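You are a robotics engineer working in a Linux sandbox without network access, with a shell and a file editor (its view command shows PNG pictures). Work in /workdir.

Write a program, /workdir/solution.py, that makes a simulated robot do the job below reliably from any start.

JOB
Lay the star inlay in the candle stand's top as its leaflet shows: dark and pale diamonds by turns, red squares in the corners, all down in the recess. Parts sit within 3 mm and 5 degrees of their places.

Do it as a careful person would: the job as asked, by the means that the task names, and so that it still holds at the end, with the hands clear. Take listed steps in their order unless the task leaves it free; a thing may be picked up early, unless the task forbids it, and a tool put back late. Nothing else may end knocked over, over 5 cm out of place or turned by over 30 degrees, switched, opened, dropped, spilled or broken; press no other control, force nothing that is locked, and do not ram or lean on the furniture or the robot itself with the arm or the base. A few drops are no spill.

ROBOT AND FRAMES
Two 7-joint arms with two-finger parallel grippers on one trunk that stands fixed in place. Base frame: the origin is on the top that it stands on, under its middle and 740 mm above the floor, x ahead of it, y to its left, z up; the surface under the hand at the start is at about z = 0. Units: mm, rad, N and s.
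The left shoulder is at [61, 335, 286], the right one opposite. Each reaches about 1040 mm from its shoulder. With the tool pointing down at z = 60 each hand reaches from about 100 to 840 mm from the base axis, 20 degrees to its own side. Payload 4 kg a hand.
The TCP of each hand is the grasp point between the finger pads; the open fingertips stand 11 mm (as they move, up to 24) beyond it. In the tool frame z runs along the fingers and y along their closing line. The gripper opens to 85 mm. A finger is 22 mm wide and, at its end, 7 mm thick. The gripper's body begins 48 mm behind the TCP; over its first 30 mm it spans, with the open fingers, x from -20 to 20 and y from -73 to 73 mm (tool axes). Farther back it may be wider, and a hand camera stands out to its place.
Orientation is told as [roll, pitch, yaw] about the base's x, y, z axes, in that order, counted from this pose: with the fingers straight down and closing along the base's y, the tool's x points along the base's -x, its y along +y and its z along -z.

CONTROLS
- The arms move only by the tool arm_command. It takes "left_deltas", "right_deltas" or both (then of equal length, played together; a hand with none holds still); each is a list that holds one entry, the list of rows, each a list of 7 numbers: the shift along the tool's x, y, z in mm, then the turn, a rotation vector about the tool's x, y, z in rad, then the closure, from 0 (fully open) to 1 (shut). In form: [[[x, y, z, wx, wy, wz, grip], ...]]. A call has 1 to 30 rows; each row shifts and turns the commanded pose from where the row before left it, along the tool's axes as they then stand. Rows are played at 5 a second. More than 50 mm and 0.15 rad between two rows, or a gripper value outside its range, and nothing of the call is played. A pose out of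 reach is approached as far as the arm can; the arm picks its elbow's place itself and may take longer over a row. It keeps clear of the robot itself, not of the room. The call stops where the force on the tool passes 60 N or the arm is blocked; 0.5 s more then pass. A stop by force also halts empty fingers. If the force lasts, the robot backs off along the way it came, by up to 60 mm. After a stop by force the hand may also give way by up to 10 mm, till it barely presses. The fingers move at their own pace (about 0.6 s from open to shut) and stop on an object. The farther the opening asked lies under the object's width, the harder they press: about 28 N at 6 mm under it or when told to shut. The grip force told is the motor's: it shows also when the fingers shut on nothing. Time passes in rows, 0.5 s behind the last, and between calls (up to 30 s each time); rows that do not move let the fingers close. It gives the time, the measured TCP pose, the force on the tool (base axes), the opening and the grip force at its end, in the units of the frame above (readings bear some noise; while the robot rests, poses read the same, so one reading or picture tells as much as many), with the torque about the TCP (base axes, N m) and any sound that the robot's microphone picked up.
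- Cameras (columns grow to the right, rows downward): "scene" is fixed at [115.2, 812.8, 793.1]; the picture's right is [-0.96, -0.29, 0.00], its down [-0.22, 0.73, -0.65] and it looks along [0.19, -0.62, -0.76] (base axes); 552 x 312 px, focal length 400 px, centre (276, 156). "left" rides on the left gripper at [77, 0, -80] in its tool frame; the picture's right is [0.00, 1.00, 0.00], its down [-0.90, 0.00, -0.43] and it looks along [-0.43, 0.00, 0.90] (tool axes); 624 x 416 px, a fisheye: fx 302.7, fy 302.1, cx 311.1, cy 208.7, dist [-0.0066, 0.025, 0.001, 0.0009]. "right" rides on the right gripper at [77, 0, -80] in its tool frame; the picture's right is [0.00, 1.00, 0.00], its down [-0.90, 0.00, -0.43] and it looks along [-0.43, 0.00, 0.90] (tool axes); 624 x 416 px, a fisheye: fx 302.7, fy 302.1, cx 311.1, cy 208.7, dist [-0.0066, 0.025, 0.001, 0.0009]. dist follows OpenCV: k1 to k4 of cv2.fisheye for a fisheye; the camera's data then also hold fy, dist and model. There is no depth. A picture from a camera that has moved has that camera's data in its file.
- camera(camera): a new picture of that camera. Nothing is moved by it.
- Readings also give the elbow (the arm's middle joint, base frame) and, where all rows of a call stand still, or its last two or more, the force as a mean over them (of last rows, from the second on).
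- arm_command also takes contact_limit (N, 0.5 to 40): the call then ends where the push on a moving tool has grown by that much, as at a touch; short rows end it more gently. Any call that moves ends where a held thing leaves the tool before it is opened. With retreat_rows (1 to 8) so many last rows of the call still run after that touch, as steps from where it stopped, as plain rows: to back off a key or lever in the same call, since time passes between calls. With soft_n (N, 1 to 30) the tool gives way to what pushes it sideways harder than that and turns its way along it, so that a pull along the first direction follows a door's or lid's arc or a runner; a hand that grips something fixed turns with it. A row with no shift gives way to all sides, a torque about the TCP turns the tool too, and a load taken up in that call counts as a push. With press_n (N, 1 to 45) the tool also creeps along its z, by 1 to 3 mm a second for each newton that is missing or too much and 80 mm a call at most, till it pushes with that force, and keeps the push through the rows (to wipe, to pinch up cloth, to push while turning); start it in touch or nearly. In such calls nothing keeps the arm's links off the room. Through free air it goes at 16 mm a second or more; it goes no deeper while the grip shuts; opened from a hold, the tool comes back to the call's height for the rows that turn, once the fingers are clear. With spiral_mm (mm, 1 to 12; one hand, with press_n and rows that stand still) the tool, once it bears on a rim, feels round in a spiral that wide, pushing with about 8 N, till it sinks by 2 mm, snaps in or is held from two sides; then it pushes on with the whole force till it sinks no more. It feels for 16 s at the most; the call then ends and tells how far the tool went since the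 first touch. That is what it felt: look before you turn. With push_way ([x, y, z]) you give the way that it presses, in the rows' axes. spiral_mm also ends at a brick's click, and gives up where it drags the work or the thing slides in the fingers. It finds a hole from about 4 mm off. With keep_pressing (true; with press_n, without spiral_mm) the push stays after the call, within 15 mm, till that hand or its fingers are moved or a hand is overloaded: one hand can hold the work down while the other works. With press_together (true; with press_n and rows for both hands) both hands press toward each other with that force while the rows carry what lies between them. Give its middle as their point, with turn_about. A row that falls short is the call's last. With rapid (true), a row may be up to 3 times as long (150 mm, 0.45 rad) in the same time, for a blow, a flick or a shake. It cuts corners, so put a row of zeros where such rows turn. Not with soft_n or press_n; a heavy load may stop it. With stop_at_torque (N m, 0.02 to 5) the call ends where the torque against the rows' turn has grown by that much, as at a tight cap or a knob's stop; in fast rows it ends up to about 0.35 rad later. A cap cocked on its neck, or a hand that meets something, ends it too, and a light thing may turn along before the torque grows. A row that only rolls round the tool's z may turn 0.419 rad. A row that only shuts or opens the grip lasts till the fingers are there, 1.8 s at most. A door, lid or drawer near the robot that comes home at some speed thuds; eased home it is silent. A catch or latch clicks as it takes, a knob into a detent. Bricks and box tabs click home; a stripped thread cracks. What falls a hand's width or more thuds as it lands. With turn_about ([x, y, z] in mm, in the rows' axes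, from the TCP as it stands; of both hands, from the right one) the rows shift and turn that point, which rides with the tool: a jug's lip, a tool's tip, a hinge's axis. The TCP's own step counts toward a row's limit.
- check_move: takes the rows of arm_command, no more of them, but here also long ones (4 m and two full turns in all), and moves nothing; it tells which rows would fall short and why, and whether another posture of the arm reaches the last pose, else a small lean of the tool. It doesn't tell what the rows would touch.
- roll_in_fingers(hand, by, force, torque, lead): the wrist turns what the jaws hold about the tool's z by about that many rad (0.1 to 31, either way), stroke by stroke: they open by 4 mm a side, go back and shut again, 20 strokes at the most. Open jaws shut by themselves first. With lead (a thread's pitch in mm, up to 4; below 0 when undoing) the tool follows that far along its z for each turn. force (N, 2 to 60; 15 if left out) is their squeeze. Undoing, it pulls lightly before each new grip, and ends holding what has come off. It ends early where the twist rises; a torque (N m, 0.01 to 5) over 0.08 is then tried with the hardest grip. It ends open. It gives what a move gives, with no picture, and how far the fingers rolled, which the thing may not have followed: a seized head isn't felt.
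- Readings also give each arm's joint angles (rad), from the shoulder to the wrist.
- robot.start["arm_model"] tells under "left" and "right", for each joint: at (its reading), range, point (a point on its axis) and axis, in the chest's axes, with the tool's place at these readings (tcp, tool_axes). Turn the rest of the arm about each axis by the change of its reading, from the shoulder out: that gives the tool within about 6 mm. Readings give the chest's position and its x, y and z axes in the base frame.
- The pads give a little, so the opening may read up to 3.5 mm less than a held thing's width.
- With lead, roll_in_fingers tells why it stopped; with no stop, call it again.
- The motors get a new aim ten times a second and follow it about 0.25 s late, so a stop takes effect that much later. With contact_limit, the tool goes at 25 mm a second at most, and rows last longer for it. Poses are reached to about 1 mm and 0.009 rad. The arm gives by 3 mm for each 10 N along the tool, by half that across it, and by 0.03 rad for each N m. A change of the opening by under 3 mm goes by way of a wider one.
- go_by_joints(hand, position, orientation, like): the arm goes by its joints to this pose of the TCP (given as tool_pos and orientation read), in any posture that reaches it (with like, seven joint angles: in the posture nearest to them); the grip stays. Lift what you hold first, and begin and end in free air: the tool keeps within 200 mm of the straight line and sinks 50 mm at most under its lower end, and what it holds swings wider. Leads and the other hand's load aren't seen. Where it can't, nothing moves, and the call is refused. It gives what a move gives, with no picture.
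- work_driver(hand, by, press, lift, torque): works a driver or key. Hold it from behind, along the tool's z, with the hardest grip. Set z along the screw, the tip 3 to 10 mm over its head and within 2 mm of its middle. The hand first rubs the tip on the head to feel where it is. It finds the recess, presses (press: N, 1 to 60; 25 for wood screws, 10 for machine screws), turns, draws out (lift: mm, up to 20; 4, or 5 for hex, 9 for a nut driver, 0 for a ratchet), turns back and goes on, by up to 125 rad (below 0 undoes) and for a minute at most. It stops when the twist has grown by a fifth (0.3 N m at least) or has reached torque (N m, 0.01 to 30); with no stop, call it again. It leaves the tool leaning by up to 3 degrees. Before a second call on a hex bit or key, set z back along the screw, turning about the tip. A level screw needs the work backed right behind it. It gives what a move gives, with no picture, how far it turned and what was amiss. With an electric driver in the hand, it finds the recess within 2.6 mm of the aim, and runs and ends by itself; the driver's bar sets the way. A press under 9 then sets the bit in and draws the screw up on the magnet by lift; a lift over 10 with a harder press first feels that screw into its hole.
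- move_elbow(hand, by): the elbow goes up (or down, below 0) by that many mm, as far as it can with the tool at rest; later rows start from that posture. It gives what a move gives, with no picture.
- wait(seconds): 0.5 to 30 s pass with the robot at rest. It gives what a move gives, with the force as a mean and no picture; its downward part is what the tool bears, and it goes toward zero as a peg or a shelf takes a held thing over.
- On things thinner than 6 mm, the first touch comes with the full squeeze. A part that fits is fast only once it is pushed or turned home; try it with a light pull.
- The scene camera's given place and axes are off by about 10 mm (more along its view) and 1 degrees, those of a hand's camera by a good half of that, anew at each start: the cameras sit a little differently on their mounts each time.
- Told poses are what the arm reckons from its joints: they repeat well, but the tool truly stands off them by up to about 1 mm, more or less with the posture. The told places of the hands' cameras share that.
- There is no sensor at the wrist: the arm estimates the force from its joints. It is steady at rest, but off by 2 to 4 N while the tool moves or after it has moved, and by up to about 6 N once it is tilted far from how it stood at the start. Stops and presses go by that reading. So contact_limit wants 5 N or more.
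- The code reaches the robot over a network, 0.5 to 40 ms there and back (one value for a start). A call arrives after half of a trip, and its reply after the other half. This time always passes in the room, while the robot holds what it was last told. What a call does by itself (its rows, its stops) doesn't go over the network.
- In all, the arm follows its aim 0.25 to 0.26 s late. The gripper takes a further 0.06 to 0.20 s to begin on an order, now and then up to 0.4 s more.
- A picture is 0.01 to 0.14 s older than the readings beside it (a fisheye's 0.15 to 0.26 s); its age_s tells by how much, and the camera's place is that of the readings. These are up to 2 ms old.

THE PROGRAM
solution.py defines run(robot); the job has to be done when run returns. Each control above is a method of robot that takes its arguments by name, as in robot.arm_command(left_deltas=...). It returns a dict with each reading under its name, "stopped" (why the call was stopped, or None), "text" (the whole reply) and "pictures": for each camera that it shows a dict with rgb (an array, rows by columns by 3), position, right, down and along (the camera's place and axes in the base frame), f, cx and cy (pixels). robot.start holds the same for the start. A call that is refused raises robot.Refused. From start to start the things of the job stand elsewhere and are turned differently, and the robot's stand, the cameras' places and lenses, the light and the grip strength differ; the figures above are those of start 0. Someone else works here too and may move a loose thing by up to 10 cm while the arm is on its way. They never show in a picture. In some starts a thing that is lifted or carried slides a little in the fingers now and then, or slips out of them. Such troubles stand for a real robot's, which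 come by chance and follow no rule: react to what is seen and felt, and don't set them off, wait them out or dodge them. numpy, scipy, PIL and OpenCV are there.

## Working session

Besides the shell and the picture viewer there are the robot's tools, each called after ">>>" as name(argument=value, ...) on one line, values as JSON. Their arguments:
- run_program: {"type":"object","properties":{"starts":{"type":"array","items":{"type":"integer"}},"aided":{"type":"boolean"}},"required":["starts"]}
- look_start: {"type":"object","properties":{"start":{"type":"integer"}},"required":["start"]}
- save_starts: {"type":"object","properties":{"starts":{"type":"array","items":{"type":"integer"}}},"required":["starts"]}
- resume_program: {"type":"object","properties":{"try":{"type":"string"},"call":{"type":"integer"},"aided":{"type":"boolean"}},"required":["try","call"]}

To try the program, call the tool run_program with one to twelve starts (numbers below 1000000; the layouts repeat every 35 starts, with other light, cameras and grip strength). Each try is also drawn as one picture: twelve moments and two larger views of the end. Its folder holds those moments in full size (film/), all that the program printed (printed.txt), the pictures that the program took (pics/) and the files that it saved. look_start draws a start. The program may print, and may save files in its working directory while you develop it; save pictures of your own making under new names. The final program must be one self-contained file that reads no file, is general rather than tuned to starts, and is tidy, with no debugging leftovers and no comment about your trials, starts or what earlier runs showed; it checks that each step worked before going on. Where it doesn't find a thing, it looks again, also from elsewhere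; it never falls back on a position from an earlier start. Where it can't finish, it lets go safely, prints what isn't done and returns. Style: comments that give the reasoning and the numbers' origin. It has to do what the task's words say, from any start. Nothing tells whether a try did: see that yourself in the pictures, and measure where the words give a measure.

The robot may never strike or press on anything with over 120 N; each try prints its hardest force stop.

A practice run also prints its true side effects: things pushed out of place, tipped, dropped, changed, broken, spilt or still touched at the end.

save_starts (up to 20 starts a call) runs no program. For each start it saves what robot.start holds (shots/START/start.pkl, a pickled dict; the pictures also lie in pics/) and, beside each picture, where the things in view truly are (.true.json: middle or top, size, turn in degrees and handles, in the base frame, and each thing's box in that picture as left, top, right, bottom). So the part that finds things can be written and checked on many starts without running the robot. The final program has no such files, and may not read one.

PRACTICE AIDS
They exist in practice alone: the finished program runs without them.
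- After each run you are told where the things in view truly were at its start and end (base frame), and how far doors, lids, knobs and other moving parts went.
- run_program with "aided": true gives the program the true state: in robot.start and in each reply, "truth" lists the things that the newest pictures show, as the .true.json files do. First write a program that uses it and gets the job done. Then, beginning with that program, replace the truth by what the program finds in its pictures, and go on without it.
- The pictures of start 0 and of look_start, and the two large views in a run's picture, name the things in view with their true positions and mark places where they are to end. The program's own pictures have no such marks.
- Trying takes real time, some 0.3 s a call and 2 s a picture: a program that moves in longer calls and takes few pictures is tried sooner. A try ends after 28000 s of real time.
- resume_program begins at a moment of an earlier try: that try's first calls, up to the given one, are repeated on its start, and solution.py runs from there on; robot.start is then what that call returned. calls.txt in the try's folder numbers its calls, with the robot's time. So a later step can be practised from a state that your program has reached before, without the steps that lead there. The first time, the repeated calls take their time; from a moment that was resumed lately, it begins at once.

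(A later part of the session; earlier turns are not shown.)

View /workdir/view/a.png

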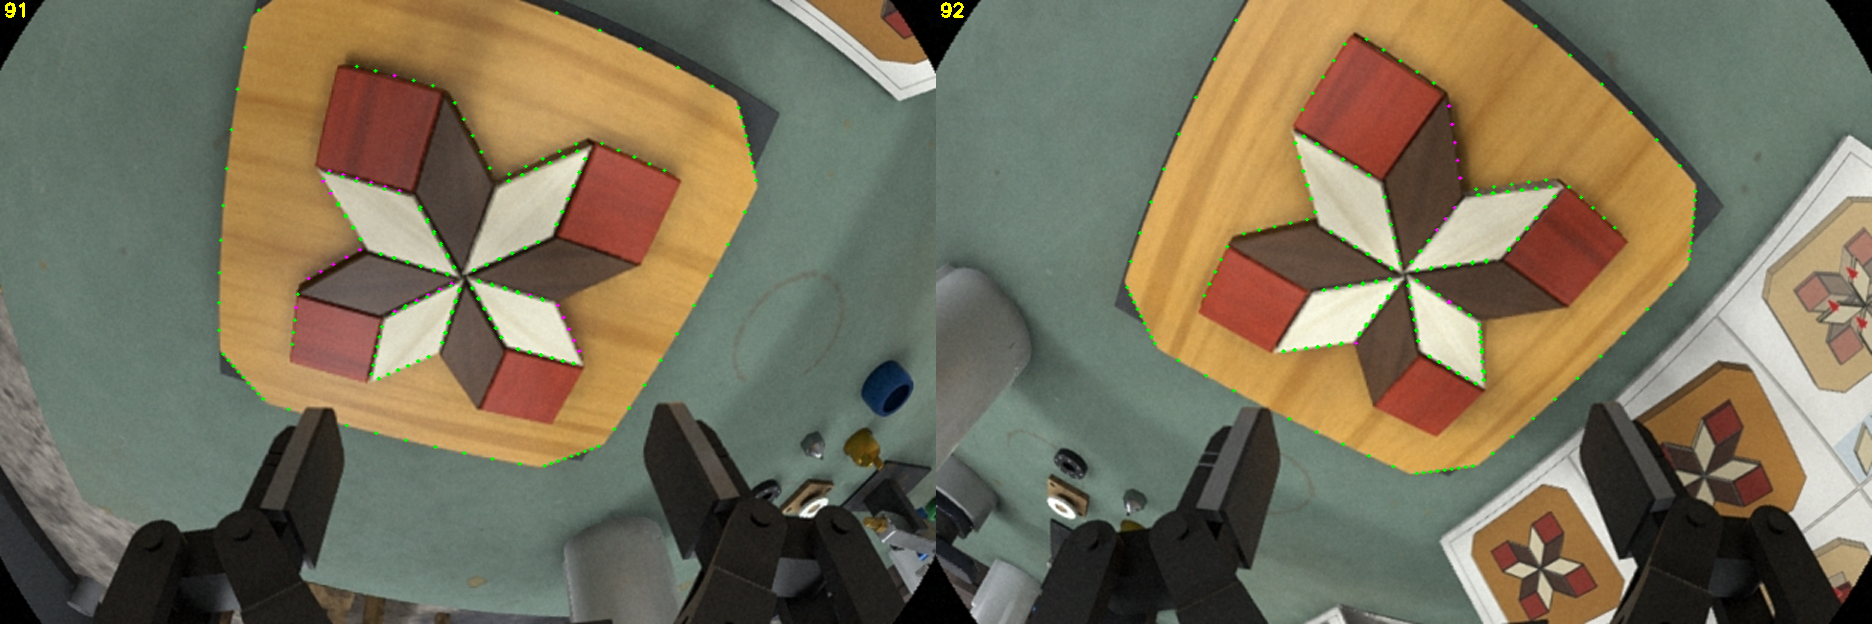

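```bash
cd /workdir && sed -n 290,561p dev/src/b_vision.py && cat dev/src/c_arm.py
```

```text
class Fit:
    """A fitted pose, its standard deviations and the share of its edges that agree."""

    def __init__(self, T, spread=np.full(6, np.inf), support=0.0, count=0):
        self.T, self.spread, self.support, self.count = T, spread, support, count

    def good(self, support=0.6, within=1.0):
        return self.support >= support and self.count >= 8 and self.spread[:2].max() < within


def fit_pose(views, edges_at, guess, doubt, searches=()):
    """Fits a body to its edges in the pictures. doubt holds the guess's six standard
    deviations; searches holds the six spans of each coarse search that comes first."""
    def sights_at(T):
        sights = [(view, edges_at(view, T)) for view in views]
        return [(view, edges) for view, edges in sights if len(edges.points) >= 4]

    T, prior = guess, np.diag(1 / np.array(doubt) ** 2)
    for spans in searches:
        sights = sights_at(T)
        if sights:
            T = search_pose(sights, T, spans)
    for reach in (4.0, 3.0, 2.0, 1.5):
        sights = sights_at(T)
        if not sights:
            return Fit(guess)
        found, across, clear = map(np.concatenate, zip(*[find_edges(*sight, T, reach) for sight in sights]))
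        J = np.vstack([edge_jacobian(*sight, T) for sight in sights])
        for _ in range(4):
            at = np.vstack([view.project(carry(T, edges.points)) for view, edges in sights])
            miss = ((found - at) * across).sum(1)
            weight = clear / (1 + (miss / (0.4 * reach)) ** 2) / EDGE_NOISE ** 2
            normal = J.T @ (J * weight[:, None]) + prior
            T = nudged(T, np.linalg.solve(
                normal, J.T @ (weight * miss) - prior @ step_between(guess, T)))
    agree = (clear > 0) & (np.abs(miss) < 1.0)
    return Fit(T, np.sqrt(np.diag(np.linalg.inv(normal))), agree.mean(), agree.sum())


def fit_part(views, kind, guess, doubt, others=(), searches=(), sunk=False):
    return fit_pose(views, lambda view, T: part_edges(view, kind, T, others, sunk), guess, doubt, searches)


def fit_top(view, guess, doubt, others=(), searches=()):
    return fit_pose([view], lambda view, T: top_edges(view, T, others), guess, doubt, searches)


def face_likeness(views, kind, T, others=()):
    """The share of a part's face that shows its colour; None if the face is hidden."""
    points = carry(T, np.vstack([share * SHAPE[kind].outline(3, 0.17)[0] for share in (0.3, 0.65)]))
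    likes = np.concatenate([likeness(view.sample(view.tone, view.project(points)), kind)[view.sees(points, others)]
                            for view in views])
    return (likes > 0.3).mean() if len(likes) >= 8 else None


def ground_shares(view, points):
    """Of these points, as far as they are in sight, the shares that show the bench and the pad."""
    tone = view.sample(view.tone, view.project(points))[view.sees(points)]
    bench, pad = likeness(tone, "bench"), likeness(tone, "pad")
    if not len(tone):
        return 1.0, 0.0
    return ((bench > 0.15) & (bench >= pad)).mean(), ((pad > 0.15) & (pad > bench)).mean()


def colour_of(tone, kind):
    return np.maximum(likeness(tone, kind), likeness(tone, kind, SIDE_TONES))


def patch_match(view, unhidden, kind, T):
    """How well a part at T accounts for a patch of its colour: the share of that colour within
    its silhouette, times the share of the silhouette along which the tone changes, less twice
    the colour's share in a band round it. None if too little of it shows."""
    hull = cv2.convexHull(np.float32(view.project(carry(T, SHAPE[kind].vertices()))))[:, 0]
    sides = np.roll(hull, -1, 0) - hull
    ends = np.r_[0, np.cumsum(length(sides))]
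    run = np.linspace(0, ends[-1], 48, endpoint=False)
    side = np.searchsorted(ends, run, "right") - 1
    border = hull[side] + unit(sides[side]) * (run - ends[side])[:, None]
    outward = unit(sides[side]) @ [[0, -1], [1, 0]]
    middle, per_mm = border.mean(0), view.lens.focal[0] / length((T - view.camera)[:3, 3])
    pixels = np.vstack([middle + np.multiply.outer((0.3, 0.55, 0.8), border - middle),
                        border + np.multiply.outer(2 + per_mm * np.array([1.5, 3, 5]), outward)])
    seen = view.in_frame(pixels, 1) & (view.sample(unhidden, pixels) > 0.9)
    if (seen[2] & seen[3]).mean() < 0.35 or not seen[4:].any():
        return None
    tone = view.sample(view.tone, pixels)
    within = np.minimum(1, colour_of(tone[:3][seen[:3]], kind) / 0.5).mean()
    beyond = np.minimum(1, likeness(tone[3:][seen[3:]], kind) / 0.5).mean()
    change = np.minimum(1, (((tone[2] - tone[3]) / (0.4, 0.2, 0.25)) ** 2).sum(1))[seen[2] & seen[3]].mean()
    return within * change - 2 * beyond


class Hold:
    """How a part sits in the fingers: T, in the tool's frame. It is measured while the part still
    lies where it was gripped, since one picture can't tell height from distance. The pads square
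    it up and centre it; across is where they hold the parts' middles, if that is known yet."""

    def __init__(self, view, kind, lying, across):
        def silhouette(view, frame):
            return part_edges(view, kind, frame @ part, (), count=12, inner=False).moved(part)

        # The fit's frame is level and in the part's middle, with its y along the closing line.
        closing = unit(view.tool[:3, 1] * (1, 1, 0))
        frame = pose(lying[:3, 3], np.c_[np.cross(closing, UP), closing, UP])
        frame[:3, 3] += closing * ((across or 0) - carry(inverse(view.tool), lying[:3, 3])[1])
        side = max(SHAPE[kind].normals, key=lambda normal: lying[:3, :2] @ normal @ closing)
        part = flat_pose(0, 0, 0, np.pi / 2 - np.arctan2(side[1], side[0]))
        play = 1.0 if across is None else 0.2
        fit = fit_pose([view], silhouette, frame, (1.5, play, 0.1, 0.002, 0.002, 0.005),
                       [(2.5, play, 0, 0, 0, 0)])
        self.frame, self.measured = inverse(view.tool) @ fit.T, fit.good(0.4, 1.0)
        self.T = self.frame @ part
        edges = silhouette(view, fit.T)
        self.crosswise = edges.where(np.abs(edges.normals[:, 0]) > 0.4)

    def kept(self, view):
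        """The share of the edges across the fingers that are still on their pixels. A slide
        of 1 mm moves them all off; shadows and parts of their own colour hide about half."""
        if len(self.crosswise.points) < 8:
            return 1.0
        frame = view.tool @ self.frame
        found, _, clear = find_edges(view, self.crosswise, frame, 2.0)
        return ((clear > 0) & (length(found - view.project(carry(frame, self.crosswise.points))) < 1.6)).mean()


def calibrate(lens, views, tops):
    """Finds the camera's true place on the hand and its optics from pictures of the top, taken
    with the hand turned differently; tops holds its fit in each. Gives the top's one true
    pose, and by how many mm the pictures still disagree at worst."""
    # The spreads: the mount and the arm's poses as the robot's data sheet has them, the
    # optics within 2 %, and the top level on its pad.
    spread = np.r_[6, 6, 6, 0.012, 0.012, 0.012, 0.02, 5, 5, 0.02, 20, 20, 0.3, 0.002, 0.002, 0.05,
                   np.tile([0.3, 0.3, 0.3, 0.001, 0.001, 0.001], len(views))]
    level = flat_pose(*tops[0][:2, 3], RIM_HEIGHT, yaw_of(tops[0]))
    values = np.r_[lens.change, np.zeros(len(spread) - 10)]

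    def misses(values):
        lens.correct(values[:10])
        top, out = nudged(level, values[10:16]), [values / spread]
        for view, slip, (points, found, across, weight) in zip(views, values[16:].reshape(-1, 6), matches):
            camera = nudged(view.tool, slip) @ lens.mount
            miss = ((found - lens.pixels(carry(inverse(camera) @ top, points))) * across).sum(1)
            out.append(miss * weight)
        return np.concatenate(out)

    for _ in range(2):
        matches = []
        for view, T in zip(views, tops):
            edges = top_edges(view, T, ())
            found, across, clear = find_edges(view, edges, T, 2.0)
            miss = ((found - view.project(carry(T, edges.points))) * across).sum(1)
            weight = np.sqrt(clear / (1 + (miss / 0.6) ** 2)) / EDGE_NOISE
            matches.append((edges.points, found, across, weight))
        values = optimize.least_squares(misses, values, x_scale=spread).x
        lens.correct(values[:10])
        top = nudged(level, values[10:16])
        tops = [fit_top(view, top, (2, 2, 2, 0.01, 0.01, 0.01)).T for view in views]
    return top, length(values[16:].reshape(-1, 6)[:, :3]).max()


class Overhead:
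    """A picture redrawn as seen from straight above, for a given height of each place."""

    def __init__(self, view, middle, half, cell, height, known=()):
        steps = cell * np.arange(-int(half / cell), int(half / cell) + 1)
        xy = np.stack(np.meshgrid(middle[0] + steps, middle[1] + steps, indexing="ij"), -1)
        self.cell = cell
        self.points = np.dstack([xy, np.broadcast_to(height(xy), xy.shape[:2])])
        pixels = view.project(self.points)
        self.seen = np.float32(view.in_frame(pixels, 1) & (view.sample(view.unhidden(known), pixels) == 1))
        self.tone = view.sample(view.tone, pixels)

    def map_of(self, surface):
        return likeness(self.tone, surface) * self.seen

    def stencil(self, radius, yaw):
        """The cells within a radius, in the frame of a body that is turned by yaw."""
        steps = self.cell * np.arange(-int(radius / self.cell), int(radius / self.cell) + 1)
        return np.stack(np.meshgrid(steps, steps, indexing="ij"), -1) @ turn(yaw * UP)[:2, :2]

    @staticmethod
    def mean(values, stencil):
        return cv2.filter2D(values, -1, np.float32(stencil / stencil.sum()),
                            borderType=cv2.BORDER_CONSTANT)


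def spot_top(view):
    """A score and a rough pose for the top: its ring of yellow wood, with bench or pad
    round it (the leaflet's drawings of it have paper round them)."""
    plan = Overhead(view, (300, 200), 700, 5.0, lambda xy: RIM_HEIGHT)
    rim, ground = plan.map_of("rim"), plan.map_of("bench") + plan.map_of("pad")
    best = 0.0, None
    for yaw in np.radians(np.arange(-45, 45, 3.0)):
        cells = plan.stencil(175, yaw)
        out, sunk = TOP.outside(cells), inside_recess(cells)
        score = ((plan.mean(rim, (out < 0) & (sunk < 0)) - 0.6 * plan.mean(rim, sunk > 0)
                  - plan.mean(rim, (out > 0) & (out < 25)))
                 * np.minimum(1, 2.5 * plan.mean(ground, (out > 10) & (out < 30))))
        at = np.unravel_index(score.argmax(), score.shape)
        if score[at] > best[0]:
            best = score[at], flat_pose(*plan.points[at], yaw)
    return best


def spot_parts(view, top, least=0.55):
    """Rough poses of parts: patches of a part's colour and outline, on the top or with
    bench round them. The plan is drawn at half a part's height over whatever it lies on."""
    def on_top(xy):
        return TOP.outside((xy - top[:2, 3]) @ top[:2, :2]) < 0

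    eye = view.camera[:3, 3]
    # Beyond 55 degrees from straight down the sides blur the outline too much.
    plan = Overhead(view, eye, min(1.45 * eye[2], 520), 2.0,
                    lambda xy: THICKNESS / 2 + RIM_HEIGHT * on_top(xy))
    ground = np.minimum(1, plan.map_of("bench") + plan.map_of("pad") + on_top(plan.points[..., :2]))
    radius = length(plan.stencil(52, 0))
    grounded = plan.mean(ground, (radius > 36) & (radius < 50)) > 0.45
    spots = []
    for kind, shape in SHAPE.items():
        colour, yaws, scores = plan.map_of(kind), np.arange(0, shape.period, np.pi / 24), []
        for yaw in yaws:
            out = shape.outside(plan.stencil(52, yaw))
            scores.append(plan.mean(colour, out < -1) - plan.mean(colour, (out > 3) & (out < 9)))
        score = np.max(scores, 0) * grounded
        peaks = (score > least) & (score == ndimage.maximum_filter(score, 13))
        for i, j in zip(*np.nonzero(peaks)):
            yaw = yaws[np.argmax([s[i, j] for s in scores])]
            spots.append((kind, flat_pose(*(plan.points[i, j] + THICKNESS / 2 * UP), yaw)))
    return spots


def standing_pose(kind, x, y, z, yaw, lean):
    """The pose of a part that stands on one of its sides, by the place of its centre."""
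    side = np.r_[SHAPE[kind].normals[0], 0]
    on_edge = np.array([np.cross(side, UP), UP, -side])
    return flat_pose(x, y, z, yaw) @ pose(axes=turn((lean, 0, 0)) @ on_edge) @ pose(THICKNESS / 2 * UP)


def mean_match(sights, kind, T):
    """patch_match over pairs of a picture and its unhidden pixels; it takes two to tell a pose."""
    matches = [each for each in (patch_match(*sight, kind, T) for sight in sights) if each is not None]
    return np.mean(matches) if len(matches) > 1 else -1.0


def fit_standing(views, kind, place, radius, ground, known):
    """The best match and pose for a part that stands on edge near a place, among the patches of its
    colour that known bodies don't account for. ground gives the height that it may stand on."""
    sights = [(view, view.unhidden(known)) for view in views]

    def match(values):
        # It has to rest on something: from the recess's floor up to a laid part's face.
        T = standing_pose(kind, *values)
        lift = carry(T, SHAPE[kind].vertices())[:, 2].min() - ground(values[:2])
        return mean_match(sights, kind, T) - 0.05 * values[4] ** 2 - 0.03 * max(0, -RECESS_DEPTH - lift, lift - LAID)

    # At the height of the part's centre, the patches of all pictures overlap.
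    plans = [Overhead(view, place, radius, 2.0, lambda xy: ground(xy) + WIDTH[kind] / 2, known) for view in views]
    colour = (sum(colour_of(plan.tone, kind) * plan.seen for plan in plans)
              / np.maximum(sum(plan.seen for plan in plans), 2))
    colour = cv2.GaussianBlur(np.float32(colour), (0, 0), 2.5)
    peaks = (colour > 0.4) & (colour == ndimage.maximum_filter(colour, 11))
    guesses = [max((np.r_[centre, yaw, 0] for yaw in np.arange(0, 6.2, np.pi / 12)), key=match)
               for centre in plans[0].points[peaks][np.argsort(-colour[peaks])[:8]]]
    best = -1.0, None
    for guess in sorted(guesses, key=match)[-3:]:
        for turned in (guess, guess + (0, 0, 0, np.pi, 0)):
            simplex = turned + np.vstack([np.zeros(5), np.diag((5, 5, 4, 0.2, 0.2))])
            result = optimize.minimize(lambda values: -match(values), turned, method="Nelder-Mead",
                                       options={"initial_simplex": simplex, "maxfev": 120})
            if -result.fun > best[0]:
                best = -result.fun, standing_pose(kind, *result.x)
    return best


# --------------------------------------------------------------------------------------
# The arms' shape. The robot keeps clear of itself but not of the room, and parts lie close
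# to its feet, so postures and ways are chosen here. All of it works on stacks of postures.
# --------------------------------------------------------------------------------------

def about(axis, angles):
    """The rotations by these angles about one unit axis."""
    K = np.cross(np.eye(3), axis)
    angles = np.asarray(angles, float)[..., None, None]
    return np.eye(3) + np.sin(angles) * K + (1 - np.cos(angles)) * (K @ K)


def about_z_y(first, second):
    return about(UP, first) @ about((0, 1, 0), second)


def z_y_z_angles(R, small):
    """R as turns about z, y and z; of the two answers, the one whose angle number `small`
    stays within a quarter turn."""
    angles = np.stack([np.arctan2(R[:, 1, 2], R[:, 0, 2]), np.arccos(np.clip(R[:, 2, 2], -1, 1)),
                       np.arctan2(R[:, 2, 1], -R[:, 2, 0])], 1)
    other = wrap(angles * (1, -1, 1) + (np.pi, 0, np.pi))
    return np.where(np.abs(angles[:, [small]]) > np.pi / 2, other, angles)


def hand_balls(opening):
    """Balls (x, y, z, radius; tool frame) round the fingers, knuckles, body and cameras."""
    balls = [(0, 0, -70, 36), (0, 0, -118, 41), (-34, 0, -95, 25), (48, 0, -92, 26),
             (78, 0, -92, 26), (0, 0, -165, 42), (0, 0, -210, 42), (0, 0, -255, 46)]
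    for side in (-1, 1):
        balls += [(0, side * (opening / 2 + 5), fingertip(opening) - 13, 13),
                  (0, side * (opening / 2 + 10), -14, 17), (0, side * (opening / 5 + 36), -34, 18),
                  (0, side * 48, -62, 23), (50, side * 26, -147, 27)]
    return np.array(balls, float)


class Chain:
    """One arm's joints, from the robot's own model of it."""

    def __init__(self, model, chest):
        self.low, self.high = np.array(model["range"]).T
        self.points = carry(chest, model["point"])
        self.axes = unit(np.array(model["axis"]) @ chest[:3, :3].T)
        # The model is told in the start posture. Turned back to all joints at zero, the arm
        # stands straight up, and its axes lie along z and y by turns.
        back = self.frames(-np.array([model["at"]]))[0]
        self.points = np.array([carry(T, p) for T, p in zip(back, self.points)])
        self.axes = np.array([T[:3, :3] @ a for T, a in zip(back, self.axes)])
        tool_axes = Rotation.from_matrix(np.array(model["tool_axes"]).T).as_matrix()
        self.tool = back[6] @ chest @ pose(model["tcp"], tool_axes)
        self.signs = np.sign(self.axes[:, 1] + self.axes[:, 2])
        self.shoulder = np.r_[self.points[0, :2], self.points[1, 2]]
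        self.upper, self.fore, self.hand = np.diff(np.r_[self.points[[1, 3, 5], 2], self.tool[2, 3]])

    def frames(self, q):
        """For each posture and joint, how the link behind that joint has moved."""
        T, frames = np.eye(4), []
        for axis, point, angles in zip(self.axes, self.points, q.T):
            motion = np.tile(np.eye(4), (len(q), 1, 1))
            motion[:, :3, :3] = about(axis, angles)
            motion[:, :3, 3] = point - motion[:, :3, :3] @ point
            T = T @ motion
            frames.append(T)
        return np.stack(frames, 1)

    def tool_pose(self, q):
        return self.frames(np.atleast_2d(q))[:, 6] @ self.tool

    def layout(self, q):
        """The tool poses, the joints' points, and the Jacobians (turns count 300 mm a rad)."""
        frames = self.frames(q)
        tool = frames[:, 6] @ self.tool
        axes = np.einsum("njab,jb->nja", frames[..., :3, :3], self.axes)
        points = np.einsum("njab,jb->nja", frames[..., :3, :3], self.points) + frames[..., :3, 3]
        J = np.concatenate([np.cross(axes, tool[:, None, :3, 3] - points), 300 * axes], 2)
        return tool, points, J.transpose(0, 2, 1)

    def solve(self, targets, swivels):
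        """Postures for tool poses, with the elbow swivelled out of its highest place by these
        angles, and what each costs: infinite out of reach, high near stops and singularities."""
        reach = targets[:, :3, 3] - self.hand * targets[:, :3, 2] - self.shoulder
        span = length(reach)
        bend = np.arccos(np.clip((span ** 2 - self.upper ** 2 - self.fore ** 2)
                                 / (2 * self.upper * self.fore), -1, 0.99))
        lean = np.arctan2(self.fore * np.sin(bend), self.upper + self.fore * np.cos(bend))
        upper = (about_z_y(np.arctan2(reach[:, 1], reach[:, 0]), np.arccos(reach[:, 2] / span))
                 @ about_z_y(swivels, -lean))
        fore = upper @ about((0, 1, 0), bend)
        wrist = fore.transpose(0, 2, 1) @ targets[:, :3, :3] @ self.tool[:3, :3].T
        q = np.c_[z_y_z_angles(upper, 2), bend, z_y_z_angles(wrist, 0)] * self.signs
        # That ideal arm lacks the links' few mm of offset; Newton steps take them up.
        for _ in range(4):
            tool, _, J = self.layout(q)
            twist = np.cross(tool[:, :3, :3], targets[:, :3, :3], axis=1).sum(2) / 2
            miss = np.c_[targets[:, :3, 3] - tool[:, :3, 3], 300 * twist]
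            stiffness = J @ J.transpose(0, 2, 1)
            q += (J.transpose(0, 2, 1)
                  @ np.linalg.solve(stiffness + 50 * np.eye(6), miss[..., None]))[..., 0]
        q = wrap(q)
        spare = np.minimum(q - self.low, self.high - q)
        weakest = np.sqrt(np.abs(np.linalg.eigvalsh(stiffness)[:, 0]))      # mm a rad
        cost = (swivels ** 2 + 0.2 * q[:, 4] ** 2 + (np.maximum(0, 1 - weakest / 110) * 2.5) ** 2
                + ((np.maximum(0, 1 - spare / (0.3, 0.3, 0.3, 0.15, 0.3, 0.3, 0.45)) * 2) ** 2).sum(1))
        return q, np.where((length(miss) < 1.5) & (spare.min(1) > 0.03), cost, np.inf)

    def balls(self, q, opening):
        """The middles and radii of balls round the hand and, after them, the links."""
        tool, points, _ = self.layout(q)
        hand = hand_balls(opening)
        middles = [np.einsum("nab,kb->nka", tool[:, :3, :3], hand[:, :3]) + tool[:, None, :3, 3]]
        for near, far, shares in ((5, 3, np.linspace(0, 1, 6)), (3, 1, np.linspace(0.15, 0.6, 4))):
            middles.append(points[:, [near]] + shares[:, None] * (points[:, [far]] - points[:, [near]]))
        return np.concatenate(middles, 1), np.r_[hand[:, 3], np.full(10, 54.0)]
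```

```bash
cd /workdir && cat dev/src/d_hand.py dev/src/e_room.py dev/src/f_grips.py
```

```text
# --------------------------------------------------------------------------------------
# Moving one hand
# --------------------------------------------------------------------------------------

class Trouble(Exception):
    """A step did not work out; the job looks again and goes on from what it then sees."""


class NoWay(Trouble):
    """A move was not even begun."""


FULL_OPENING = 85.0
TOUCH = 8.0                 # N; the force reading wanders by 4 N either way as the tool moves
HOP = np.array([0.5, 0.4, 0.5, 0.5, 0.9, 0.6, 1.7])     # rad; go_by_joints takes these straight


class Hand:
    """One arm with its gripper and camera. Rows count from the commanded pose, the aim."""

    def __init__(self, robot, side):
        self.robot, self.side, self.reading = robot, side, robot.start
        self.bias = np.eye(4)
        chest = pose(robot.start["chest position"], np.array(robot.start["chest axes"]).T)
        self.chain = Chain(robot.start["arm_model"][side], chest)
        picture = robot.start["pictures"][side]
        self.lens = Lens(picture, inverse(self.pose) @ told_camera_pose(picture))
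        self.aim, self.closure = self.pose, 1 - min(self.opening / FULL_OPENING, 1)
        self.calibrated = self.settled = False

    @property
    def pose(self):
        axes = Rotation.from_euler("xyz", self.reading[self.side + "_orientation"]).as_matrix()
        return pose(self.reading[self.side + "_tool_pos"], axes @ TOOL_DOWN) @ self.bias

    @property
    def joints(self):
        return np.array(self.reading[self.side + "_joint angles"])

    @property
    def opening(self):
        return self.reading[self.side + "_width"]

    def play(self, steps, **options):
        """Plays rows; True if they all ran. After a stop the aim is where the tool stands."""
        rows = [[*map(float, step), float(self.closure)] for step in steps]
        for first in range(0, len(rows), 30):
            self.reading = self.robot.arm_command(
                **{self.side + "_deltas": [rows[first:first + 30]]}, **options)
            self.settled = not np.any(steps[-2:])
            if self.reading["stopped"]:
                self.aim, self.settled = self.pose, False
                return False
        return True

    def glide(self, *targets, pace=20.0, rest=False, **options):
        """Goes in straight lines through the targets, pace mm a row. With rest it then stands
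        still long enough for a picture."""
        steps = []
        for target in targets:
            whole = step_between(self.aim, target)
            count = int(np.ceil(max(length(whole[:3]) / pace, length(whole[3:]) / 0.1, 0.5)))
            for row in range(count):
                steps.append(np.r_[turn(-whole[3:] * row / count) @ whole[:3], whole[3:]] / count)
            self.aim = target
        steps += [np.zeros(6)] * (3 * rest)
        return self.play(steps, **options)

    def feel_down(self, *targets, pace, rest=False):
        """Glides down till it touches something; True if it never did. As the force reading
        wanders, a touch only counts if it is felt a second time."""
        for _ in range(2):
            if self.glide(*targets, pace=pace, rest=rest, contact_limit=TOUCH):
                return True
            targets = [T for T in targets[:-1] if T[2, 3] < self.aim[2, 3]] + [targets[-1]]
        return False

    def open_to(self, opening):
        self.closure = np.clip(1 - opening / FULL_OPENING, 0, 1)
        self.play([np.zeros(6)])
        # Now and then the gripper begins late, so the fingers get time till they stand still.
        for _ in range(4):
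            before = self.opening
            if abs(before - opening) < 1.5:
                break
            self.play([np.zeros(6)] * 2)
            if abs(self.opening - before) < 0.5:
                break

    def follow(self, postures):
        """Goes by the joints through these postures, in hops short enough to be straight."""
        start = self.joints
        for goal in postures:
            count = int(np.ceil(max((np.abs(goal - start) / HOP).max(), 0.5)))
            for q in np.linspace(start, goal, count + 1)[1:]:
                self.hop(q)
            start = goal

    def hop(self, q):
        target = self.chain.tool_pose(q)[0]
        angles = Rotation.from_matrix(target[:3, :3] @ TOOL_DOWN).as_euler("xyz")
        try:
            self.reading = self.robot.go_by_joints(hand=self.side, position=target[:3, 3].tolist(),
                                                   orientation=angles.tolist(), like=q.tolist())
        except self.robot.Refused as refusal:
            raise NoWay(f"the {self.side} arm refused a move: {refusal}")
        self.aim, self.settled = target @ self.bias, False
        if self.reading["stopped"]:
            self.aim = self.pose
            raise Trouble(f"the {self.side} arm was stopped: {self.reading['stopped']}")

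    def look(self):
        """A picture from this hand. It lags the readings, so the hand has to be at rest. The tool's
        reading strays from the camera's told place by up to 1 mm with the posture. All else is
        measured from the camera, so from here on the reading is corrected to agree with it."""
        if not self.settled:
            self.play([np.zeros(6)] * 2)
        view = View(self.robot.camera(camera=self.side)["pictures"][self.side], self.lens, self.opening)
        aim, self.bias = self.aim @ inverse(self.bias), np.eye(4)
        self.bias = inverse(self.pose) @ view.tool
        self.aim = aim @ self.bias
        return view


# --------------------------------------------------------------------------------------
# Keeping clear of the room
# --------------------------------------------------------------------------------------

TALLEST = 330.0             # the leaflets stand 265 high, the furniture beside the bench 320
FARTHEST = 740.0            # the bench ends 680 to 730 ahead, and a wall stands behind it
OVERHANG = 20.0             # half the gap between the bench's edge and the furniture beside it
OVER_WORK = 50.0            # clears a part that lies on laid ones (45), yet a fall is short


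def rod(start, end, radius):
    """Balls that fill a rod."""
    middles = np.linspace(start, end, int(length(np.subtract(end, start)) / (0.6 * radius)) + 2)
    return np.c_[middles, np.full(len(middles), radius)]


def gaps(middles, radii, balls):
    """The least gap between each stack of balls and a set of standing ones."""
    squares = ((middles ** 2).sum(-1)[..., None] - 2 * middles @ balls[:, :3].T
               + (balls[:, :3] ** 2).sum(1))
    return ((np.sqrt(np.abs(squares)) - balls[:, 3]).min(-1) - radii).min(-1)


class Room:
    """A floor plan with the height up to which something may stand in each cell. A line of
    sight that ends on the bare bench or on the work passes through free air, and all the
    rest counts as taken; so the leaflet and the furniture need not be recognised."""

    CELL = 5.0
    CORNER = np.array([-300.0, -1100.0])
    LEVELS = (0.0, 20.0, 45.0, 80.0, 130.0, 200.0)

    def __init__(self, hands):
        self.hands = hands
        self.xy = self.CORNER + self.CELL * np.moveaxis(np.mgrid[:250, :450], 0, -1)
        # The robot's middle post, with its foot and its plate.
        self.post = np.vstack([rod((0, 0, 0), (0, 0, 70), 57), rod((-85, 0, 92), (62, 0, 92), 42),
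                               rod((0, 0, 110), (-90, 0, 400), 28)])
        self.forget()

    def forget(self):
        self.height = np.full(self.xy.shape[:2], TALLEST)
        self.plain = np.zeros(self.xy.shape[:2], bool)      # where the bench was seen with nothing on it
        self.layers = None

    def at_level(self, z):
        return np.dstack([self.xy, np.full(self.xy.shape[:2], z)])

    def carve(self, view, top, parts):
        """Takes in a picture. Gives the cells that lie in its frame, seen steeply enough to
        tell a part, and those that it shows to be bare or work."""
        green, window = likeness(view.tone, "bench"), np.ones((7, 7))
        bare = green > 0.5
        if top is not None:
            round_top = view.covered([(block(260, 260, 1), raised(top, -RIM_HEIGHT))])
            bare |= (likeness(view.tone, "pad") > 0.5) & round_top
            bare |= view.covered([(TOP, top)] + parts)
        hand = view.covered(view.hand)
        # Closing bridges the blurred rims of parts and the bench's scratches; opening then
        # drops chance specks of the bench's colour on other things.
        bare = cv2.morphologyEx(np.uint8(bare & ~hand), cv2.MORPH_CLOSE, window)
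        bare = np.float32(cv2.morphologyEx(bare, cv2.MORPH_OPEN, window))
        eye = view.camera[:3, 3]
        away = length(self.xy - eye[:2])
        for level in self.LEVELS[::-1]:
            pixels = view.project(self.at_level(level))
            framed = view.in_frame(pixels) & (away < 1.8 * (eye[2] - level))
            free = framed & (view.sample(bare, pixels) > 0.9)
            self.height[free & (self.height > level)] = level
        # Small steel things mirror the bench's colour and pass as bare; their contrast gives them away.
        even = cv2.morphologyEx(view.tone[..., 0], cv2.MORPH_GRADIENT, window) < 0.2
        self.plain |= free & (view.sample(np.float32(even & (cv2.erode(green, window) > 0.15)), pixels) > 0.9)
        self.layers = None
        return framed & (view.sample(np.float32(hand), pixels) == 0) & (away < 0.9 * eye[2]), free

    def distances(self, taken):
        """A map of how far each cell lies from the taken ones; below zero among them."""
        outside, inside = (cv2.distanceTransform(np.uint8(m), cv2.DIST_L2, 5) for m in (taken == 0, taken))
        return self.CELL * np.clip(outside - inside, -100, 100)

    def cells(self, points):
        cells = np.round((points[..., :2] - self.CORNER) / self.CELL).astype(int)
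        return tuple(np.moveaxis(np.clip(cells, 0, np.array(self.height.shape) - 1), -1, 0))

    def clearance(self, points):
        """How far points lie from all that may stand on the bench; below zero inside it."""
        if self.layers is None:
            self.layers = [self.distances(cv2.morphologyEx(np.uint8(self.height > level), cv2.MORPH_OPEN,
                                                           np.ones((3, 3)))) for level in self.LEVELS]
        cells, least = self.cells(points), np.inf
        for upto, distances in zip(self.LEVELS[1:] + (TALLEST,), self.layers):
            beside, above = distances[cells], points[..., 2] - upto
            least = np.minimum(least, np.hypot(np.maximum(beside, 0), np.maximum(above, 0))
                               + np.minimum(np.maximum(beside, above), 0))
        return least

    def room_round(self, middles, radii):
        """How far balls are from things. The robot's columns and post are in the plan too, but less
        exactly than they are known, so they are left out here."""
        free = self.clearance(middles) - radii
        for foot in [np.zeros(2)] + [each.chain.shoulder[:2] for each in self.hands]:
            free[length(middles[..., :2] - foot) < 85 + radii] = np.inf
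        return free

    def brushing(self, tools, opening):
        """What tool poses cost on top of their risk if the hand would touch something there: more
        than another grip does. Where only the bench's edge is in the way, there is a bit more room."""
        bench = np.zeros(self.height.shape, np.uint8)
        cv2.fillConvexPoly(bench, cv2.convexHull(cv2.findNonZero(np.uint8(self.height == 0))), 1)
        balls = hand_balls(opening)
        middles, radii = in_poses(tools, balls[:, :3]), balls[:, 3]
        free = self.room_round(middles, radii)
        free += OVERHANG * (free + radii > self.distances(bench == 0)[self.cells(middles)] - 8)
        return np.clip((4 - free.min(1)) / 2.5, 0, 3) ** 2

    def risk(self, hand, q, opening):
        """What postures cost for their nearness to things. The wall and the robot's own parts
        are known, so touching them is ruled out. Unseen room may well be empty; it is only dear."""
        if len(q) > 300:        # in batches, to keep the arrays small
            return np.concatenate([self.risk(hand, batch, opening) for batch in np.array_split(q, len(q) // 150)])
        middles, radii = hand.chain.balls(q, opening)
        own = len(hand_balls(opening))
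        standing = [self.post]
        for each in self.hands:
            shoulder = each.chain.shoulder
            column = np.vstack([rod(shoulder * (1, 1, 0), shoulder, 47), np.r_[shoulder, 62]])
            if each is hand:
                gap = gaps(middles[:, :own], radii[:own], column)
                continue
            theirs, their_radii = each.chain.balls(each.joints[None], FULL_OPENING)
            standing += [column, np.c_[theirs[0], their_radii]]
        gap = np.minimum(gap, gaps(middles, radii, np.vstack(standing)))
        upper_arm = length(middles[:, :own, None] - middles[:, None, -3:]) - radii[-1]
        gap = np.minimum(gap, (upper_arm.min(2) - radii[:own]).min(1))
        gap = np.minimum(gap, FARTHEST + 20 - (middles[..., 0] + radii).max(1))
        return (np.where(gap < 4, np.inf, (np.maximum(0, 30 - gap) / 18) ** 2)
                + (np.maximum(0, 12 - self.room_round(middles, radii).min(1)) / 14) ** 2)

    def postures(self, hand, targets, opening):
        """For each tool pose its best posture, with that one's cost and swivel."""
        swivels = np.radians([0, 12, -12, 25, -25, 40, -40, 60, -60])
        q, cost = hand.chain.solve(np.repeat(targets, len(swivels), 0), np.tile(swivels, len(targets)))
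        fine = np.isfinite(cost)
        if fine.any():
            cost[fine] += self.risk(hand, q[fine], opening)
        choice = cost.reshape(len(targets), -1).argmin(1)
        best = choice + len(swivels) * np.arange(len(targets))
        return q[best], cost[best], swivels[choice]

    def legs(self, hand, starts, goals, opening, lowest):
        """The worst risk on each straight joint move, and its cost all told."""
        shares = np.linspace(0, 1, 20)[:, None]
        q = (starts[:, None] + shares * (goals - starts)[:, None]).reshape(-1, 7)
        tool = hand.chain.tool_pose(q)
        tips = (tool[:, :3, 3] + 24 * tool[:, :3, 2]).reshape(-1, len(shares), 3)
        risk = np.minimum(self.risk(hand, q, opening), 1000).reshape(-1, len(shares))
        risk += (np.maximum(0, lowest - tips[..., 2]) / 3) ** 2
        travel = length(np.diff(tips, axis=1)).sum(1)
        return risk.max(1), (risk.max(1) + risk.mean(1) * travel / 150 + travel / 300
                             + np.abs(goals - starts).max(1) / 3)

    def way(self, hand, start, goal, opening, lowest, depth=2):
        """The postures to go through to the goal, with the fingertips above lowest: straight,
        or by the cheapest of a grid of detours."""
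        ends = np.array([start, goal])
        worst, cost = self.legs(hand, ends[:1], ends[1:], opening, lowest)
        unavoidable = self.legs(hand, ends, ends, opening, lowest)[0].max()
        if worst[0] < unavoidable + 0.5:
            return [goal]
        if depth:
            along = hand.chain.tool_pose(start + np.array([[0.05], [0.5], [0.95]]) * (goal - start))
            offsets = itertools.product((0, -100, 100), (0, -100, 100), (0, 25, 110, 300))
            vias = np.concatenate([pose(offset) @ along for offset in offsets])
            q, own, _ = self.postures(hand, vias, opening)
            q, own = q[np.isfinite(own)], own[np.isfinite(own)]
            if len(q):
                total = 0.2 * own + sum(self.legs(hand, *np.broadcast_arrays(*pair), opening, lowest)[1]
                                        for pair in ((start, q), (q, goal)))
                if total.min() < cost[0]:
                    via = q[total.argmin()]
                    return (self.way(hand, start, via, opening, lowest, depth - 1)
                            + self.way(hand, via, goal, opening, lowest, depth - 1))
        if worst[0] > unavoidable + 12:
            raise NoWay(f"the {hand.side} arm has no free way")
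        return [goal]


# --------------------------------------------------------------------------------------
# Gripping a part by two opposite sides
# --------------------------------------------------------------------------------------

APPROACH_PLAY = 11.0        # the fingers come down this much wider than the part
RELEASE_PLAY = 6.0          # and let go by this much; a change under 3 would swing wider
# A laid part stands 8 over the rim, which the fingertips must clear. A pale diamond has
# neighbours on both pairs of sides, so it falls the last bit: as far as it is gripped deep.
LAYING_DEPTH = {"red": 7.0, "dark": 7.0, "pale": 5.5}
MOVING_DEPTH = 9.5
SHALLOW_DEPTH = 5.0


def finger_points(opening):
    """Points (tool frame) on the ends of both fingers: 22 x 7 pads, then their holders."""
    tip, half = fingertip(opening), opening / 2
    points = [(x, half + y, tip - z) for x in np.linspace(-11, 11, 9) for y in (0, 7) for z in (0, 5)]
    points += [(x, half + y, tip - z) for x in (-11, 11) for y in (0, 3.5, 7) for z in (0, 10, 15, 21)]
    points += [(x, half + 15, tip - z) for x in (-12, 0, 12) for z in (12, 22)]
    return np.vstack([points, np.array(points) * (1, -1, 1)])


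def in_poses(poses, points):
    """The points as carried by each of a stack of poses."""
    return np.einsum("nab,kb->nka", poses[:, :3, :3], points) + poses[:, None, :3, 3]


def gap_to_work(points, top, bodies):
    """How far points are from the bench, the top and these parts, at the least."""
    local = carry(inverse(top), points)
    rim = np.maximum(np.maximum(TOP.outside(local), inside_recess(local)), local[..., 2])
    floor = np.maximum(TOP.outside(local), local[..., 2] + RECESS_DEPTH)
    gap = np.minimum(np.minimum(rim, floor), points[..., 2])
    middle = points.reshape(-1, 3).mean(0)
    reach = length(points - middle).max() + 60
    for shape, T in bodies:
        if length(T[:3, 3] - middle) < reach:
            local = carry(inverse(T), points)
            beyond = np.abs(local[..., 2] + THICKNESS / 2) - THICKNESS / 2
            gap = np.minimum(gap, np.maximum(shape.outside(local), beyond))
    return gap


def pad_area(kind, grips):
    """How many square mm of the pads face each other across the part, for tool poses in its frame."""
    x, z = np.mgrid[-10.5:11, 0.5:20].reshape(2, -1)
    held = True
    for side in (-1, 1):
        pad = np.c_[x, np.full(len(x), side * (WIDTH[kind] / 2 - 0.5)), fingertip(WIDTH[kind]) - z]
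        points = in_poses(grips, pad)
        held &= (SHAPE[kind].outside(points) < 0) & (np.abs(points[..., 2] + THICKNESS / 2) < THICKNESS / 2)
    return held.sum(1)


def hand_gap(tools, openings, top, bodies):
    """The hand's least gap to the work at these tool poses, over these openings."""
    fingers = np.vstack([finger_points(opening) for opening in openings])
    balls = hand_balls(max(openings))
    balls = balls[balls[:, 2] < -50]
    return np.minimum(gap_to_work(in_poses(tools, fingers), top, bodies).min(1),
                      (gap_to_work(in_poses(tools, balls[:, :3]), top, bodies) - balls[:, 3]).min(1) - 4)


def leaning_grip(closing, width, depth, tilt, shift):
    """The tool's pose in a part's frame. The tool may lean about its closing line, which
    keeps the pads flat on the sides and brings places near the arm's foot into reach, and
    it may sit off the middle. depth is that of the fingertips' lower corners."""
    y = np.r_[closing, 0]
    upright = np.c_[np.cross(y, -UP), y, -UP]
    axes = upright @ turn((0, tilt, 0))
    tip = shift * upright[:, 0] - (depth - 11 * abs(np.sin(tilt))) * UP
    return pose(tip - fingertip(width) * axes[:, 2], axes)


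def lean_cost(tilt):
    """A lean that lowers the camera gives it a flatter view, so it costs more."""
    return (5 if tilt < 0 else 2.5) * abs(tilt)


class Grips:
    """Ways to grip one kind of part: tool poses in its frame, and their costs."""

    def __init__(self, poses, costs, width, opening):
        self.poses, self.costs = np.array(poses), np.array(costs)
        self.width, self.opening = width, opening


def side_grips(kind, depth, tilts, shifts):
    ways = list(itertools.product(SHAPE[kind].normals, np.radians(tilts), shifts))
    poses = np.array([leaning_grip(n, WIDTH[kind], depth, tilt, shift) for n, tilt, shift in ways])
    area = pad_area(kind, poses)
    costs = [lean_cost(tilt) + (shift / 14) ** 2 for _, tilt, shift in ways] + 3 * np.maximum(0, 1 - area / 70)
    return Grips(poses[area >= 25], costs[area >= 25], WIDTH[kind], WIDTH[kind] + APPROACH_PLAY)


def laying_grips(kind):
    """Grips to lay a part with. The shifts keep a dark diamond's inner finger off the square."""
    return side_grips(kind, LAYING_DEPTH[kind], (0, -10, 10, -18, 18, -26, 26, 34),
                      (0, 4, -4, 7.5, -7.5, 11, -11))


def moving_grips(kind):
    """Grips that only have to move a part out of an awkward place: deeper and leaning more,
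    askew (the part turns as the fingers shut), shallow and narrow for one that lies among
    others in the recess and, for a diamond, from tip to tip."""
    tilts = (0, -15, 15, -28, 28, -38, 40, 52)
    straight = side_grips(kind, MOVING_DEPTH, tilts, (0, 6, -6))
    skews = (-0.2, 0.2, -0.39, 0.39)
    askew = Grips(np.concatenate([flat_pose(0, 0, 0, skew) @ straight.poses for skew in skews]),
                  np.concatenate([straight.costs + 1 + 3 * abs(skew) for skew in skews]),
                  straight.width, straight.opening + 12)
    shallow = side_grips(kind, SHALLOW_DEPTH, (0, -10, 10, -20, 20, 30), (0, 4, -4, 8, -8, 12, -12, 17, -17))
    kinds = [straight, askew, Grips(shallow.poses, shallow.costs + 1, shallow.width, shallow.width + RELEASE_PLAY)]
    if SHAPE[kind] is DIAMOND:
        ways = list(itertools.product(((1, 0), (-1, 0)), np.radians(tilts)))
        kinds.append(Grips([leaning_grip(n, 2 * TIP, MOVING_DEPTH, tilt, 7 * np.sin(tilt)) for n, tilt in ways],
                           [3 + lean_cost(tilt) for _, tilt in ways], 2 * TIP, FULL_OPENING))
    return kinds


def face_grips(kind):
    """Grips by the two faces, for a part that stands on edge. Its pose is known only to a few mm,
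    so the fingers open wide; they reach 14 down from its upper side."""
    poses, costs = [], []
    for normal, closing, tilt in itertools.product(SHAPE[kind].normals, (UP, -UP), np.radians((0, -20, 20, 38))):
        up = np.r_[normal, 0]
        axes = np.c_[np.cross(closing, -up), closing, -up] @ turn((0, tilt, 0))
        tip = (WIDTH[kind] / 2 - 14) * up - THICKNESS / 2 * UP
        poses.append(pose(tip - fingertip(THICKNESS) * axes[:, 2], axes))
        costs.append(lean_cost(tilt))
    return [Grips(poses, costs, THICKNESS, THICKNESS + play) for play in (30, 14)]


def touches():
    """Tool poses that set the shut fingertips' lowest edge on a point of a part's face, and their
    costs. A diamond has the most room for them along its length."""
    ways = list(itertools.product(np.arange(0, 6.2, np.pi / 4), np.radians((0, -15, 15, 30))))
    return Grips([leaning_grip((np.sin(yaw), np.cos(yaw)), 0, 0, tilt, 11 * np.sign(tilt)) for yaw, tilt in ways],
                 [lean_cost(tilt) + abs(np.sin(yaw)) / 2 for yaw, tilt in ways], 0.0, 0.0)


def backed_off(tools, by):
    """Tool poses raised by so much, along the tool's own line."""
    tools = np.array(tools)
    tools[..., :3, 3] += by * tools[..., :3, 2] / tools[..., 2:3, 2]
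    return tools
```

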